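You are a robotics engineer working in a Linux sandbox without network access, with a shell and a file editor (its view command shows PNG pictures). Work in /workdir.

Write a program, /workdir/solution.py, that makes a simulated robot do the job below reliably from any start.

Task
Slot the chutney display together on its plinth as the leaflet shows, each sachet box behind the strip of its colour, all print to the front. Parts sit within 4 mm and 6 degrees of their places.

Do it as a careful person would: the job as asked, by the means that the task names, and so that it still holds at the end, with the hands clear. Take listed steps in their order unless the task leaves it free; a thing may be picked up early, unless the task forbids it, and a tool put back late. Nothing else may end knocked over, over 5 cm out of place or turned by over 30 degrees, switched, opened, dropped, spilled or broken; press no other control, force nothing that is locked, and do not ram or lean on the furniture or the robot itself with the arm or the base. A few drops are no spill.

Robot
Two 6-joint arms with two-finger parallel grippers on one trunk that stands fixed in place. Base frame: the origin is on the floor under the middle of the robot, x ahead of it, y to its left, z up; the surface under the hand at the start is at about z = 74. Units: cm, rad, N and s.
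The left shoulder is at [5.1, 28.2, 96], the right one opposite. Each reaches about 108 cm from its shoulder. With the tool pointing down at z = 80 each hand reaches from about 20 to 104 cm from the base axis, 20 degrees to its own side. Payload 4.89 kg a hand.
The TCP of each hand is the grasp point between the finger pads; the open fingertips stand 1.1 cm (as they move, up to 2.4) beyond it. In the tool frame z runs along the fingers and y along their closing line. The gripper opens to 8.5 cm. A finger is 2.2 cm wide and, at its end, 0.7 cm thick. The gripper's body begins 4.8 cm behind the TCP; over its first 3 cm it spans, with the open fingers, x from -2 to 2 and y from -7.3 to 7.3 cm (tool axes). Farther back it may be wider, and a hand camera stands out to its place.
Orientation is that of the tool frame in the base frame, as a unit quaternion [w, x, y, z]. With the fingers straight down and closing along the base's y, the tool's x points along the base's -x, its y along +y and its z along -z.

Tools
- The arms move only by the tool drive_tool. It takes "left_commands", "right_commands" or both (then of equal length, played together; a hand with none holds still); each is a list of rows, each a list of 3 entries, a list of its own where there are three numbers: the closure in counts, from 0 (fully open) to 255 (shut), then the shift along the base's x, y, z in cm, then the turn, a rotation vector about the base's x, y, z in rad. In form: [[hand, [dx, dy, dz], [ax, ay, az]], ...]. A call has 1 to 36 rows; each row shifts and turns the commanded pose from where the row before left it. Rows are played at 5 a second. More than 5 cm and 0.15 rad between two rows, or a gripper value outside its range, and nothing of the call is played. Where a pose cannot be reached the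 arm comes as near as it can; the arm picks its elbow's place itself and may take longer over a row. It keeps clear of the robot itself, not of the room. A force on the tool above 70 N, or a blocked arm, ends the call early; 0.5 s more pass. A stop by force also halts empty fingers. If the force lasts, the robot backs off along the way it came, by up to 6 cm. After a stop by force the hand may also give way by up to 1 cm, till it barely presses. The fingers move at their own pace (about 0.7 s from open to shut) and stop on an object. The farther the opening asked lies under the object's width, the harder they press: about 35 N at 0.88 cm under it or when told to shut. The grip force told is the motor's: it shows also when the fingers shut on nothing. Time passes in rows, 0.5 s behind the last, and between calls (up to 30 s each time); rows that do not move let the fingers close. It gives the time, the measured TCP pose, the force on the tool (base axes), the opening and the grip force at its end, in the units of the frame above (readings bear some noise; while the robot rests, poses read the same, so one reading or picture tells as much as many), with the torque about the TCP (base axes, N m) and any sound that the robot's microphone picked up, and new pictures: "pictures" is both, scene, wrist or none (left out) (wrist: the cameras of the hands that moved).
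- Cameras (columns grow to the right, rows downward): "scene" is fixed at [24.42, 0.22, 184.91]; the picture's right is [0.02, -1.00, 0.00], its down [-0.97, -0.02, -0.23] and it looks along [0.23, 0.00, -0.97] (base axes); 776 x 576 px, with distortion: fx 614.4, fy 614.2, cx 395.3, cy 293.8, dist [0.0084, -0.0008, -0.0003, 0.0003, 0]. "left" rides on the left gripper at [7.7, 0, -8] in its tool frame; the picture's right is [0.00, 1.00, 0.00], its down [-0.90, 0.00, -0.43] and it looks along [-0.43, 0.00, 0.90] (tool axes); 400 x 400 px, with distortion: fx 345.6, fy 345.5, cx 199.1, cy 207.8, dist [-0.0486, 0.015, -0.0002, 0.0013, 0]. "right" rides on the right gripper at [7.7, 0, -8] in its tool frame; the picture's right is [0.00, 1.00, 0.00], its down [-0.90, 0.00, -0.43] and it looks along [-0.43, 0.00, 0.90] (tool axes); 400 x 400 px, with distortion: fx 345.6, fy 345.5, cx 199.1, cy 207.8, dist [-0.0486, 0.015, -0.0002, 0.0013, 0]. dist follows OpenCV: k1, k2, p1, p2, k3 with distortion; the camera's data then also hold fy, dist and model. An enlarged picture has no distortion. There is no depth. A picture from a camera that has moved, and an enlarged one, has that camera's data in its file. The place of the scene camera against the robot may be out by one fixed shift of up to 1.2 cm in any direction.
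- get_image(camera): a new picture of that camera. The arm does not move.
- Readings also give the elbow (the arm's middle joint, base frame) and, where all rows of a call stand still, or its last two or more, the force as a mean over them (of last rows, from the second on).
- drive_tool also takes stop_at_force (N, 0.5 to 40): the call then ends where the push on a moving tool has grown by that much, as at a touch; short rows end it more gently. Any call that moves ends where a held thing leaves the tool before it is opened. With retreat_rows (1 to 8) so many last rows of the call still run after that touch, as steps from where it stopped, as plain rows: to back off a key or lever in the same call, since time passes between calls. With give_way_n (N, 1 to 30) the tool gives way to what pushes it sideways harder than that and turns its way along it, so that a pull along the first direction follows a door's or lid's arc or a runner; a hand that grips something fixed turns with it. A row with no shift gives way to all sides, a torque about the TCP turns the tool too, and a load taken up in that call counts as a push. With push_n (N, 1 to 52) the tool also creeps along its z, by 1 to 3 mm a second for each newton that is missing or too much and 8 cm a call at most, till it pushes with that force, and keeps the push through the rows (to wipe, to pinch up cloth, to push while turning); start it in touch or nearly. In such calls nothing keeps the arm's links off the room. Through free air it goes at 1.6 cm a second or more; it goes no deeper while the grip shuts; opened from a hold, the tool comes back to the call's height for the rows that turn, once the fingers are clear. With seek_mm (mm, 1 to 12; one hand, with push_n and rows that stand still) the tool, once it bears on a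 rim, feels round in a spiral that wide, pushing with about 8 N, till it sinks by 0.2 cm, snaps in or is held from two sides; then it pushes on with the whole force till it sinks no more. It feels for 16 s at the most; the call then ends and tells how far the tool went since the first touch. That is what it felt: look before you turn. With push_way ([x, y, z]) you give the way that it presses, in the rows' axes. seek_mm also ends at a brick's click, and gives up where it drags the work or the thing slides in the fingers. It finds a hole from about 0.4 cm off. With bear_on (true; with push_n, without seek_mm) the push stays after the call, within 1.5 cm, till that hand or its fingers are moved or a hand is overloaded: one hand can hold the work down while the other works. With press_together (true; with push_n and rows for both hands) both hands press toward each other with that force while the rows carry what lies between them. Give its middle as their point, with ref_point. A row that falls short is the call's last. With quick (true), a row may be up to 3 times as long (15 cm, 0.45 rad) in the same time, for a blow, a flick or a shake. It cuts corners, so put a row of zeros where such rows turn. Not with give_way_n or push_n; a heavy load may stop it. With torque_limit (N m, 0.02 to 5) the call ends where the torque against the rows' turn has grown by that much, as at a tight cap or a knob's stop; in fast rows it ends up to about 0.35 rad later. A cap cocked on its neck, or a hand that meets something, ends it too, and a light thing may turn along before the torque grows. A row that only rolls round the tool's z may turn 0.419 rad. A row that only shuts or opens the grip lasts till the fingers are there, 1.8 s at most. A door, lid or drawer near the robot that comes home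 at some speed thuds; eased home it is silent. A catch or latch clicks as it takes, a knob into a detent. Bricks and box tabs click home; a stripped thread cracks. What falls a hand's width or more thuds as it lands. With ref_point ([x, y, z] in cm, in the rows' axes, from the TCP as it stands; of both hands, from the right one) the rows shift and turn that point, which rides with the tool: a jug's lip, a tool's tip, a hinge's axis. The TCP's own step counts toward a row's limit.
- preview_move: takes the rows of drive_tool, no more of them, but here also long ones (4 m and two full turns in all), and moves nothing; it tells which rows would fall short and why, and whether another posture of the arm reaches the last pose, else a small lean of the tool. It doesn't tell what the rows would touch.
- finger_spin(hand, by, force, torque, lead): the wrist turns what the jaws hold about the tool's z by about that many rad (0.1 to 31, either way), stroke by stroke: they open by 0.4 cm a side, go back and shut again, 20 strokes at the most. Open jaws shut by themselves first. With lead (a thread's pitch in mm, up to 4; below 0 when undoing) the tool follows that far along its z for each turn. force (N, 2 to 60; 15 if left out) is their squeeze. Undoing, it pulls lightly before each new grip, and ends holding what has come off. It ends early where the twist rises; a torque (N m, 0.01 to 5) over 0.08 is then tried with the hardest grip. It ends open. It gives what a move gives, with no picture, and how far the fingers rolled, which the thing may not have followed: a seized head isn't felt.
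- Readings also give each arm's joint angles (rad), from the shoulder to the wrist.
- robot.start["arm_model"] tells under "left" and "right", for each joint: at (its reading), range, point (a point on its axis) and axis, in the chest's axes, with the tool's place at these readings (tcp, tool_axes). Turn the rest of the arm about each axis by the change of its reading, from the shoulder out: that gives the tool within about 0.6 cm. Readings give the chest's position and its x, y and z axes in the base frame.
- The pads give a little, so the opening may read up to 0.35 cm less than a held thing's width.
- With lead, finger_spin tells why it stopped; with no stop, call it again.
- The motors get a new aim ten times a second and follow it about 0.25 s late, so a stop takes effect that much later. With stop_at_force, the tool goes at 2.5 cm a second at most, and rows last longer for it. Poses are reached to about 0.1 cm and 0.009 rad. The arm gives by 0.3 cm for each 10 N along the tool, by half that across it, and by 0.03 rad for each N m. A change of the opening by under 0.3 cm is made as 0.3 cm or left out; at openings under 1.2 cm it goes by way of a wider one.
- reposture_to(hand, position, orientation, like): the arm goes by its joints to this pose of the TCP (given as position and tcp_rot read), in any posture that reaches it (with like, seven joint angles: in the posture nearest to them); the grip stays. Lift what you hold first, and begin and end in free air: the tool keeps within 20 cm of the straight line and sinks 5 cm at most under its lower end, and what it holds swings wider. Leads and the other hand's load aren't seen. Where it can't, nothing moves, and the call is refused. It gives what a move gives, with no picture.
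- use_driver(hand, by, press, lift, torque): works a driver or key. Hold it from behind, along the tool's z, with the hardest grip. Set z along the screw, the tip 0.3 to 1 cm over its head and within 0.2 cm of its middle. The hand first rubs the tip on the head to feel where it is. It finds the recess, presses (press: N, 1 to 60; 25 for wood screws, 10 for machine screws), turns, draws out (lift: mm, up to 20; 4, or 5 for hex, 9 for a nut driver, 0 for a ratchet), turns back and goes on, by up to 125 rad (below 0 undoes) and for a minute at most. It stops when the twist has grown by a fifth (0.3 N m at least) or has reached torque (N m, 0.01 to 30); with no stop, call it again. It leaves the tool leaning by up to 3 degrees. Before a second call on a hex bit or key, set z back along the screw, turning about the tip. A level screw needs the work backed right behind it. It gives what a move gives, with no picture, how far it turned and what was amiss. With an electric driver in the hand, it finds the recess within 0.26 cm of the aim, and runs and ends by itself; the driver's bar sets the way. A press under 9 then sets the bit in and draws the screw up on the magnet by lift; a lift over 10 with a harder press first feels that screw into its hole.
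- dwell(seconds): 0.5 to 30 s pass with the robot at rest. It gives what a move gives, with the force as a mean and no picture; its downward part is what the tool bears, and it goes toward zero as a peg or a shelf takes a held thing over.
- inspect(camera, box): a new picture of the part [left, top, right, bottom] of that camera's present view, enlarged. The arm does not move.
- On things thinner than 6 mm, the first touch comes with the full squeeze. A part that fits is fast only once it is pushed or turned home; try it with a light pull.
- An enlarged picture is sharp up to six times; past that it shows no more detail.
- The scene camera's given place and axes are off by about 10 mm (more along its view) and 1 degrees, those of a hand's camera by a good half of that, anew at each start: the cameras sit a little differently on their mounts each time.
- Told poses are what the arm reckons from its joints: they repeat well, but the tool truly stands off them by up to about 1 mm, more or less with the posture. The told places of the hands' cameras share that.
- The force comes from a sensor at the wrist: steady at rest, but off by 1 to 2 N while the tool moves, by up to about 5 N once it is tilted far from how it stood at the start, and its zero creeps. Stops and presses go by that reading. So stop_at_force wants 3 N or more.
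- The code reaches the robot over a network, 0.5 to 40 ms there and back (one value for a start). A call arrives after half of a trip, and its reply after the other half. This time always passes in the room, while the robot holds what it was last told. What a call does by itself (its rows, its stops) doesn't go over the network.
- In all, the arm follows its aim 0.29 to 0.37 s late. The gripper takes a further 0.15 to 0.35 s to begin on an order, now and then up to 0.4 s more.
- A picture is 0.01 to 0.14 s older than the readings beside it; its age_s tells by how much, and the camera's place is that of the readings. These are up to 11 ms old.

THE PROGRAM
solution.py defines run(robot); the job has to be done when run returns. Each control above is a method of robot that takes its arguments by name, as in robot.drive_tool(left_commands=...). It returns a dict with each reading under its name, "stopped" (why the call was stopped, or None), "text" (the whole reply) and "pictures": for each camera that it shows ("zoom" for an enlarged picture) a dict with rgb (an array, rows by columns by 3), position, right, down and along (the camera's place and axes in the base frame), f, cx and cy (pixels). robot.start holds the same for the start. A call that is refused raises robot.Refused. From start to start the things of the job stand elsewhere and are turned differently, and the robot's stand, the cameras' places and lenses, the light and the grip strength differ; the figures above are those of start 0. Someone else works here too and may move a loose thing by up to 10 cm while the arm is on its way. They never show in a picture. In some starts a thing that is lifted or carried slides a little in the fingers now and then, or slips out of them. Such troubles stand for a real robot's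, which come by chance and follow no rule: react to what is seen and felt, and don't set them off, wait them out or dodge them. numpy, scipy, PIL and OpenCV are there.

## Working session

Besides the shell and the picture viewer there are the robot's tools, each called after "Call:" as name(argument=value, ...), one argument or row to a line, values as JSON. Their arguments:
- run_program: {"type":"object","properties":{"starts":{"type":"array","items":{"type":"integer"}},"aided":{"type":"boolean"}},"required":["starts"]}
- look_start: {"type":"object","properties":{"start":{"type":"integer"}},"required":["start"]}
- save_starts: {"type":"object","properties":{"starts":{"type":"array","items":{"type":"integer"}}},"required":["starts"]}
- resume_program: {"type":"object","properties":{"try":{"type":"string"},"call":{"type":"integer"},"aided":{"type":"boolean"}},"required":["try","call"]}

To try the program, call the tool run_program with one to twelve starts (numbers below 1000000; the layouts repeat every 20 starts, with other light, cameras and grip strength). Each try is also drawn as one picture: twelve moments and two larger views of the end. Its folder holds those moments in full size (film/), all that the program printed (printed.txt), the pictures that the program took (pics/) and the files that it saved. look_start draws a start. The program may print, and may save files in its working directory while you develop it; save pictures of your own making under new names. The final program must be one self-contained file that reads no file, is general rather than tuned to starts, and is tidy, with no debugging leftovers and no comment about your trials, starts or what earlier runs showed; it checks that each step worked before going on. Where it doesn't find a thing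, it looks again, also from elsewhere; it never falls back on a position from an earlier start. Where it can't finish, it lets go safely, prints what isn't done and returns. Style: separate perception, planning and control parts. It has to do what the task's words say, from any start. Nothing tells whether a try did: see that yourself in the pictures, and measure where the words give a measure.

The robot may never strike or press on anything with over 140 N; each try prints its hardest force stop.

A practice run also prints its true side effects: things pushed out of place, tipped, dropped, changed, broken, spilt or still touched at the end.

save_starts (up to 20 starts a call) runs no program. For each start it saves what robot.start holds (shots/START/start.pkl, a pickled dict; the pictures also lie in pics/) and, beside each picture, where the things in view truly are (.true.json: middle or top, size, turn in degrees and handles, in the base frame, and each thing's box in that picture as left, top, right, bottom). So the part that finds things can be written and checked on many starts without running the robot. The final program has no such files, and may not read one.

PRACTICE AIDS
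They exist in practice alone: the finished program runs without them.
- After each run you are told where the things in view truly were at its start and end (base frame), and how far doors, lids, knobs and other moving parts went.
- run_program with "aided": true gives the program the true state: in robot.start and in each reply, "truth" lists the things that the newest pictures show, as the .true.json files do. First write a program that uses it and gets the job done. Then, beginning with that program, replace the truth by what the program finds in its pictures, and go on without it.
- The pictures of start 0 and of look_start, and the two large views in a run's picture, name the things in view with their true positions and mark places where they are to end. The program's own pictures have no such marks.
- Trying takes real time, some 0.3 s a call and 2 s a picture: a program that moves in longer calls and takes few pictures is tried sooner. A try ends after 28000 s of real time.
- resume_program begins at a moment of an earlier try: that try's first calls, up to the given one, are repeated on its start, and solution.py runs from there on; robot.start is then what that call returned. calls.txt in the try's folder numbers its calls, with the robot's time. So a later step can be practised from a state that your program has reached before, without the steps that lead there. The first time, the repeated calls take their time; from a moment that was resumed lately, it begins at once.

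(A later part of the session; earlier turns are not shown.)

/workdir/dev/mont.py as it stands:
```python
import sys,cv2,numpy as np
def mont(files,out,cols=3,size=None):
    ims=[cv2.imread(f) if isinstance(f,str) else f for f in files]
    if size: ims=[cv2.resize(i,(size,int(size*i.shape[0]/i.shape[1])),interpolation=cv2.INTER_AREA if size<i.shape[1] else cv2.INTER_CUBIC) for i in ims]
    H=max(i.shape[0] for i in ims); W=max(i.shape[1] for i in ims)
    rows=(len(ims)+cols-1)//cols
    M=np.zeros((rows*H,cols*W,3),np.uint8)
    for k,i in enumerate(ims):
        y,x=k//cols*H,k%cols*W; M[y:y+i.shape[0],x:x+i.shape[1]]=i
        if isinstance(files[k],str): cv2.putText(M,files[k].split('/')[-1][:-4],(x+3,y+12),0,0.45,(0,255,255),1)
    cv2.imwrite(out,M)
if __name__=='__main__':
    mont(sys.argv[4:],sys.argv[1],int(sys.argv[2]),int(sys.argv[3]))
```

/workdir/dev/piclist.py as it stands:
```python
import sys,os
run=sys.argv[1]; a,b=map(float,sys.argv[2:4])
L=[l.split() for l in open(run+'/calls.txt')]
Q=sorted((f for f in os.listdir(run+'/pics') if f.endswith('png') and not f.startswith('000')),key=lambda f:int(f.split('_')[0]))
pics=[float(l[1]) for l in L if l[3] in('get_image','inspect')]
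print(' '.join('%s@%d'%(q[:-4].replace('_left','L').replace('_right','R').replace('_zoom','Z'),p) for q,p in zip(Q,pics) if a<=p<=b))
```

View /tmp/ends.png

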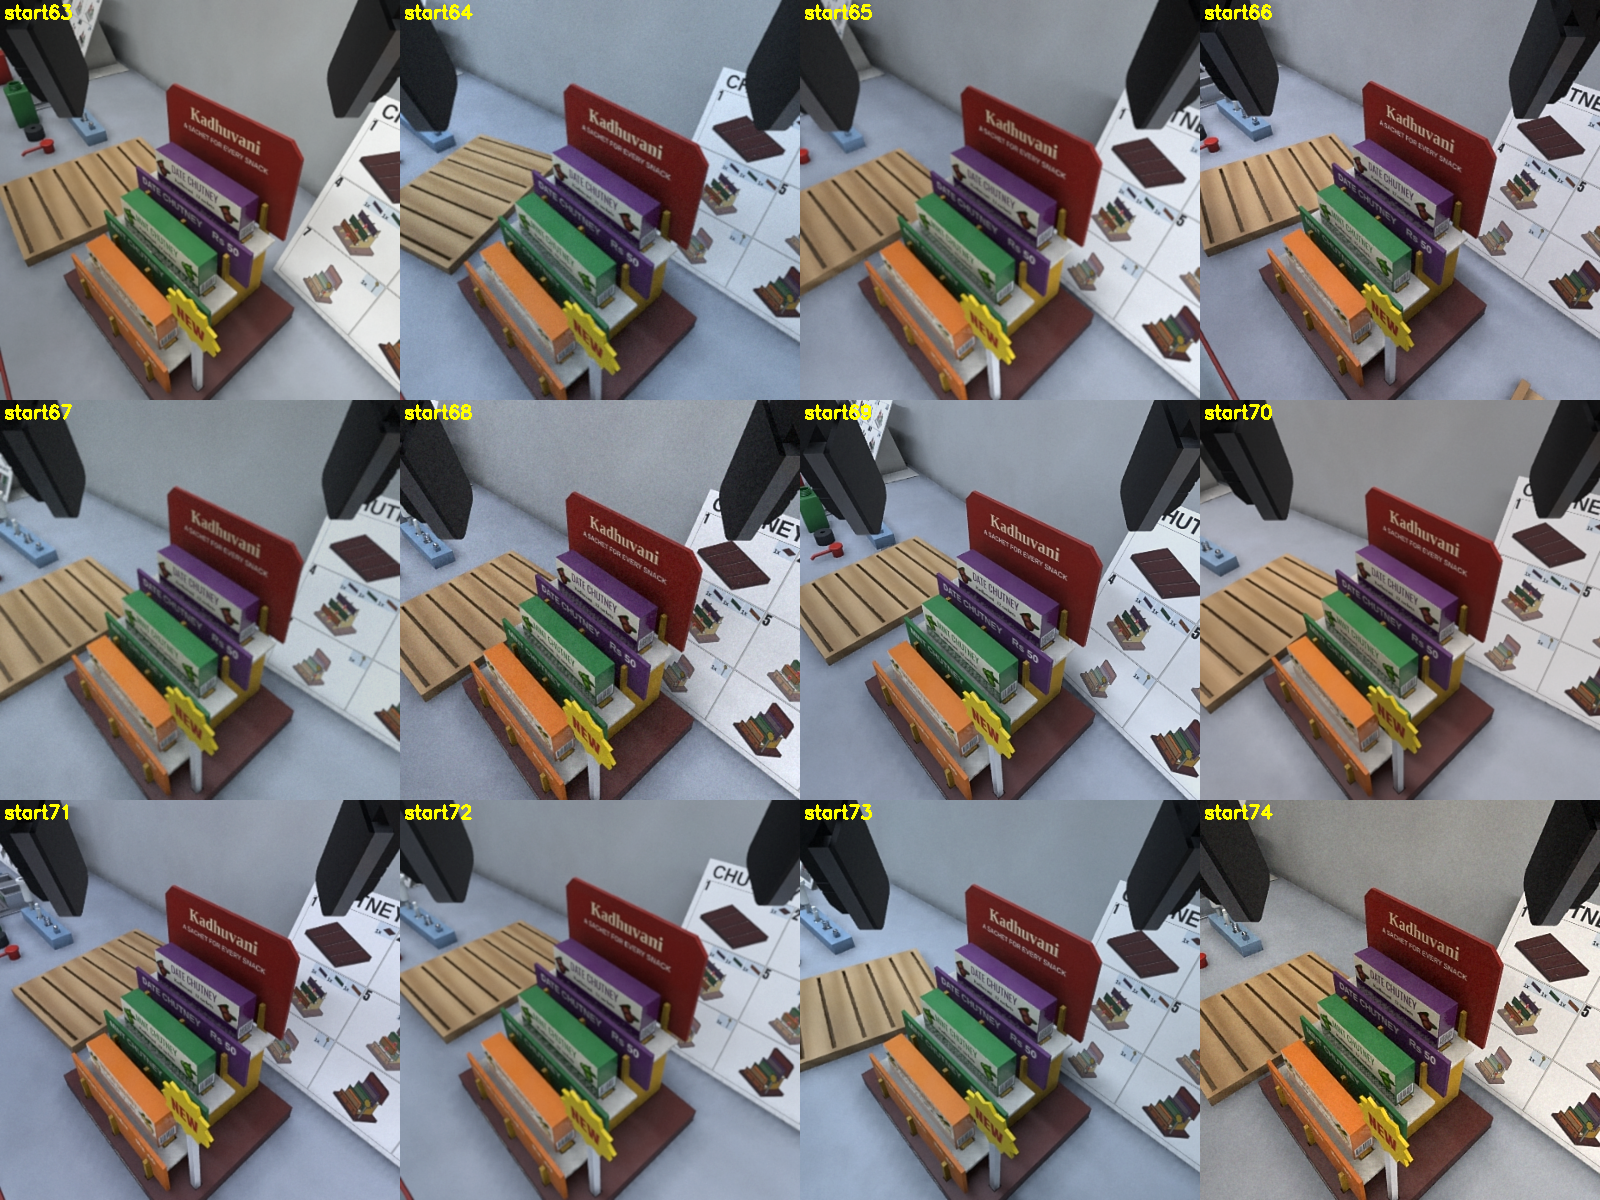

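View /tmp/r071.png

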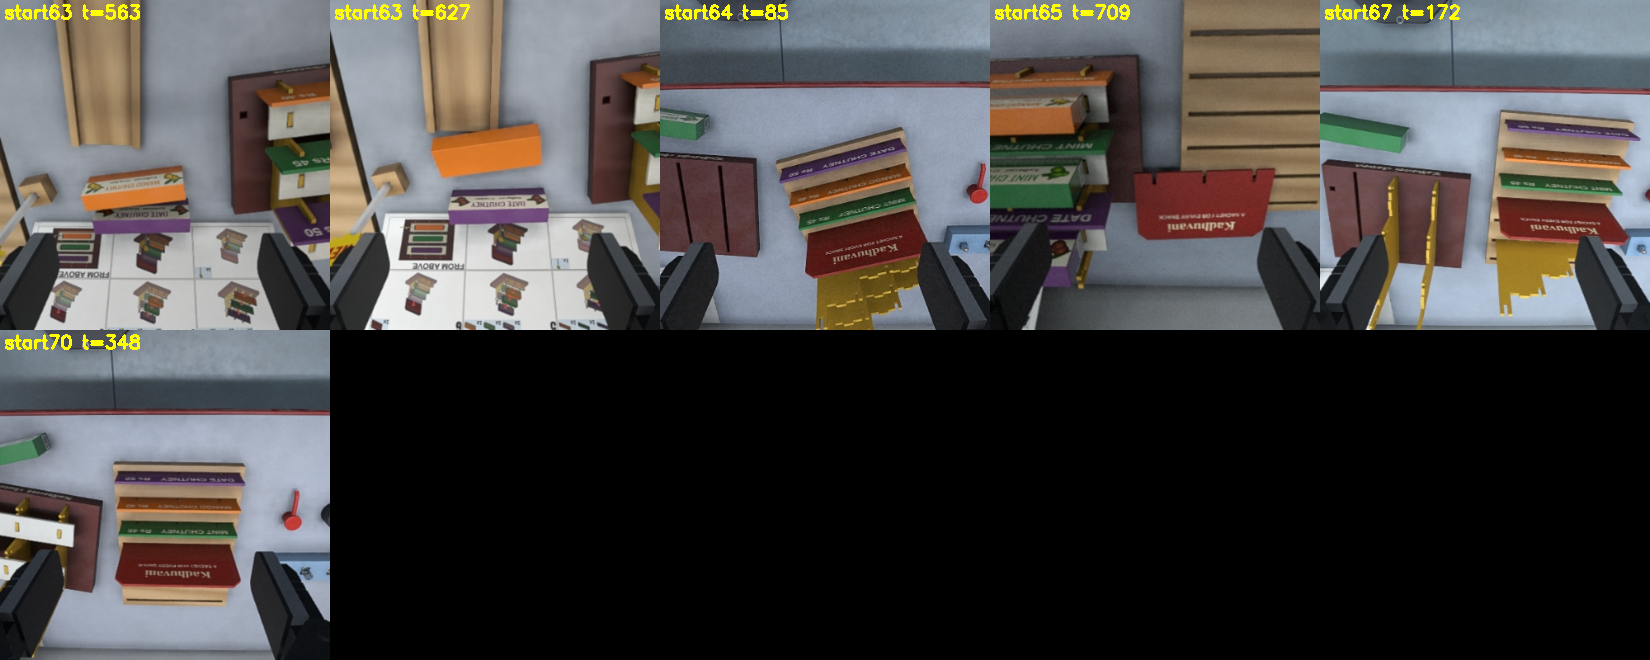

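```bash
cd /workdir && seq(){ awk -v a=$2 -v b=$3 '$4!="preview_move" && $2>a && $2<b {printf "%s:%s ", $2,substr($4,1,1)}' runs/$1/calls.txt; echo; }; echo 63; seq 071_start63 520 640; echo 65; seq 071_start65 665 715; echo 67; seq 071_start67 150 200; echo 70; seq 072_start70 325 380; for r in "071_start63 520 562" "071_start63 590 628" "071_start65 665 710" "071_start67 150 200" "072_start70 325 380" "071_start68 0 110"; do echo $r; python3 dev/piclist.py runs/$r; done; for d in runs/07[12]_*; do echo -n "$(basename $d | cut -d_ -f2): prev $(grep -c preview $d/calls.txt) dwell $(grep -c dwell $d/calls.txt); "; done; ls runs/071_start68/film
```

```text
63
522.1:d 522.1:i 522.1:g 524.5:d 527.4:d 530.5:d 530.5:i 532.6:d 537.5:d 537.5:g 539.0:d 541.8:d 543.3:d 545.5:d 547.1:d 548.1:d 551.2:d 554.1:d 555.9:d 563.4:d 563.4:g 566.3:d 566.4:g 569.2:d 569.3:g 572.2:d 572.2:g 575.1:d 575.1:g 581.4:d 586.0:d 587.9:d 592.0:d 599.6:d 599.6:g 601.0:d 603.8:d 605.3:d 607.6:d 608.8:d 611.9:d 618.1:d 619.8:d 627.3:d 627.3:g 630.2:d 630.2:g 633.1:d 633.1:g 636.0:d 636.0:g 638.9:d 638.9:g 
65
666.8:d 669.9:d 669.9:i 669.9:g 672.5:d 675.4:d 678.3:d 678.3:i 680.2:d 684.6:d 684.6:g 686.0:d 689.4:d 691.1:d 693.4:d 696.9:d 698.4:d 702.1:d 705.0:d 707.1:d 709.2:d 709.2:g 712.1:d 712.1:g 
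67
151.1:d 152.5:d 156.9:d 156.9:i 156.9:g 158.6:d 162.4:d 162.4:i 162.4:g 164.1:d 165.9:d 169.5:d 169.5:i 172.8:d 172.8:g 176.8:d 176.8:g 181.5:d 181.5:g 187.6:d 187.6:g 190.0:d 190.1:g 194.2:d 196.1:d 196.1:i 198.0:d 
70
326.1:d 327.7:d 329.4:d 331.8:d 331.8:i 333.5:d 338.6:d 338.6:g 341.8:d 346.8:d 348.5:d 348.5:g 355.0:d 355.0:g 359.8:d 359.9:g 362.1:d 362.1:g 365.7:d 367.9:d 367.9:i 369.6:d 374.8:d 374.8:g 376.3:d 378.8:d 
071_start63 520 562
398Z@522 399L@522 405Z@530 411R@537
071_start63 590 628
445R@599 456R@627
071_start65 665 710
490Z@669 491R@669 497Z@678 503L@684 516L@709
071_start67 150 200
138Z@156 139L@156 143Z@162 144L@162 151Z@169 155R@172 159R@176 164L@181 168R@187 172L@190 178Z@196
072_start70 325 380
247Z@331 252R@338 258R@348 263R@355 267L@359 271R@362 276Z@367 282R@374
071_start68 0 110
010R@7 013R@9 017R@11 020R@15 024R@19 027R@23 031R@26 035R@30 040L@32 044R@35 048L@37 053R@41 058R@46 064R@48 067R@52 071R@57 074R@60 078R@63 083L@71 086L@74 090L@77 093L@82 097L@85 100L@88 105R@91 110R@101
start63: prev 119 dwell 4; start64: prev 112 dwell 4; start65: prev 109 dwell 3; start66: prev 189 dwell 9; start67: prev 114 dwell 4; start68: prev 120 dwell 1; start69: prev 102 dwell 3; start70: prev 112 dwell 2; start71: prev 104 dwell 5; start72: prev 102 dwell 2; start73: prev 98 dwell 6; start74: prev 105 dwell 2; 00_0s.png
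01_38s.png
02_64s.png
03_109s.png
04_142s.png
05_207s.png
06_259s.png
07_362s.png
08_451s.png
09_620s.png
10_729s.png
11_832s.png
```

```bash
cd /workdir && f(){ ls runs/$1/pics/$2_*.png; }; python3 dev/mont.py /tmp/a.png 4 380 $(f 071_start67 151) $(f 071_start67 178) $(f 072_start70 247) $(f 072_start70 252) $(f 072_start70 276) $(f 071_start63 411) $(f 071_start63 445) $(f 071_start65 503) $(f 071_start68 013) $(f 071_start68 017) $(f 071_start68 027) $(f 071_start68 031)
```

```text
(no output)
```

View /tmp/a.png

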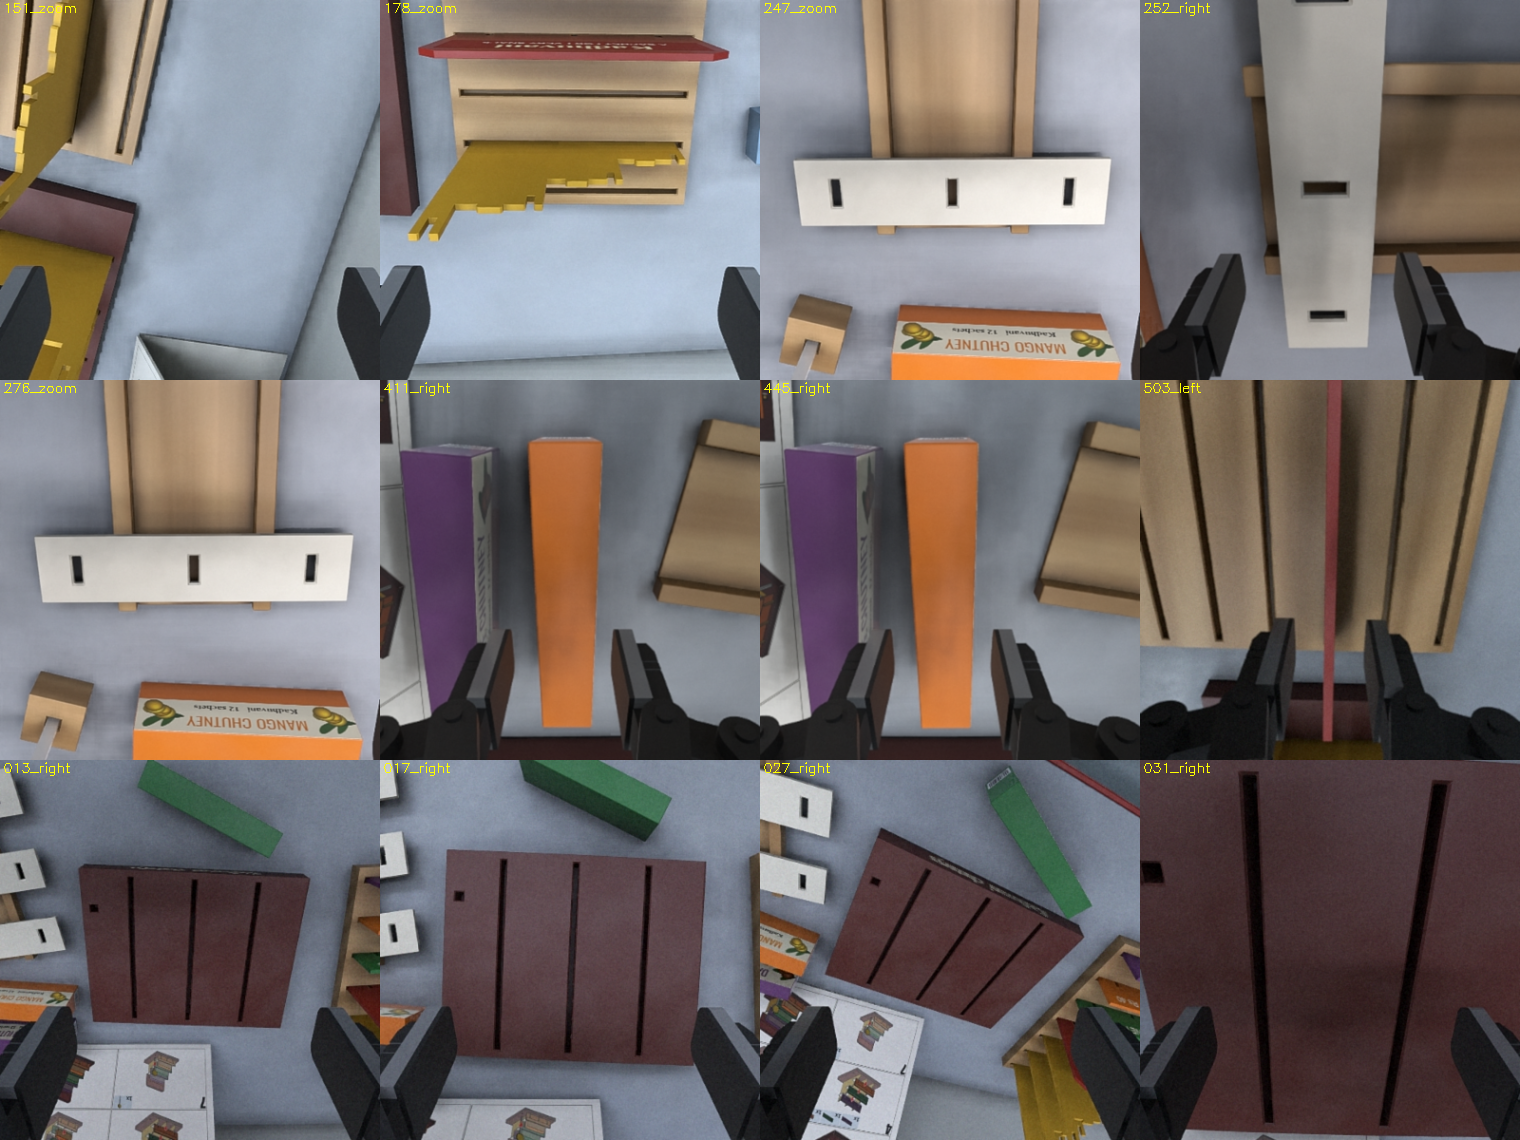

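```bash
cd /workdir && cmp solution.py runs/072_start74/solution.py && cmp solution.py dev/final_v4.py && echo same; sed -n 1,22p solution.py; grep -n '^# [A-Z]' solution.py; grep -n -i -E '#.*(trial|tried|earlier|run [0-9]|layout|seen in|showed)' solution.py
```

```text
same
"""Slots the chutney display together on its plinth.

The file has these parts:
  geometry    rigid transforms and extruded solids
  kit         the shapes of the parts, and their places as the leaflet shows them
  perception  finding parts in the hand cameras' pictures and fitting their edges
  planning    grasps, viewpoints and routes
  control     the two arms
  job         the leaflet's steps, each of them checked

Lengths are in cm, angles in rad and forces in N. A pose is a 4 x 4 matrix.
"""
import contextlib
import functools
import itertools
from dataclasses import dataclass, replace

import cv2
import numpy as np
from scipy.spatial.transform import Rotation


24:# Geometry
228:# The kit
230:# A part's frame has its origin in the middle of its foot, x along its length and z up.
231:# Print faces -y. So in the plinth's frame x runs to the onlooker's right and y to the back.
390:# Perception
393:# Ranges of hue (degrees) and saturation, once the table top is balanced to grey.
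1174:# Planning
1392:# Where a part that lies on its face can be gripped across: points between the pads, closing direction, width.
1718:# Control
1896:# The job
1914:# How far things may be from where they are expected: three shifts and three turns.
```

```bash
cd /workdir && cmp solution.py dev/final_v4.py && echo identical && python3 -c "import ast;t=ast.parse(open('solution.py').read());print('parses; run defined:',any(getattr(n,'name','')=='run' for n in t.body))" && wc -l solution.py && grep -nE "truth|open\(|pickle|imread|imwrite|np\.load" solution.py | head
```

```text
identical
parses; run defined: True
2718 solution.py
```

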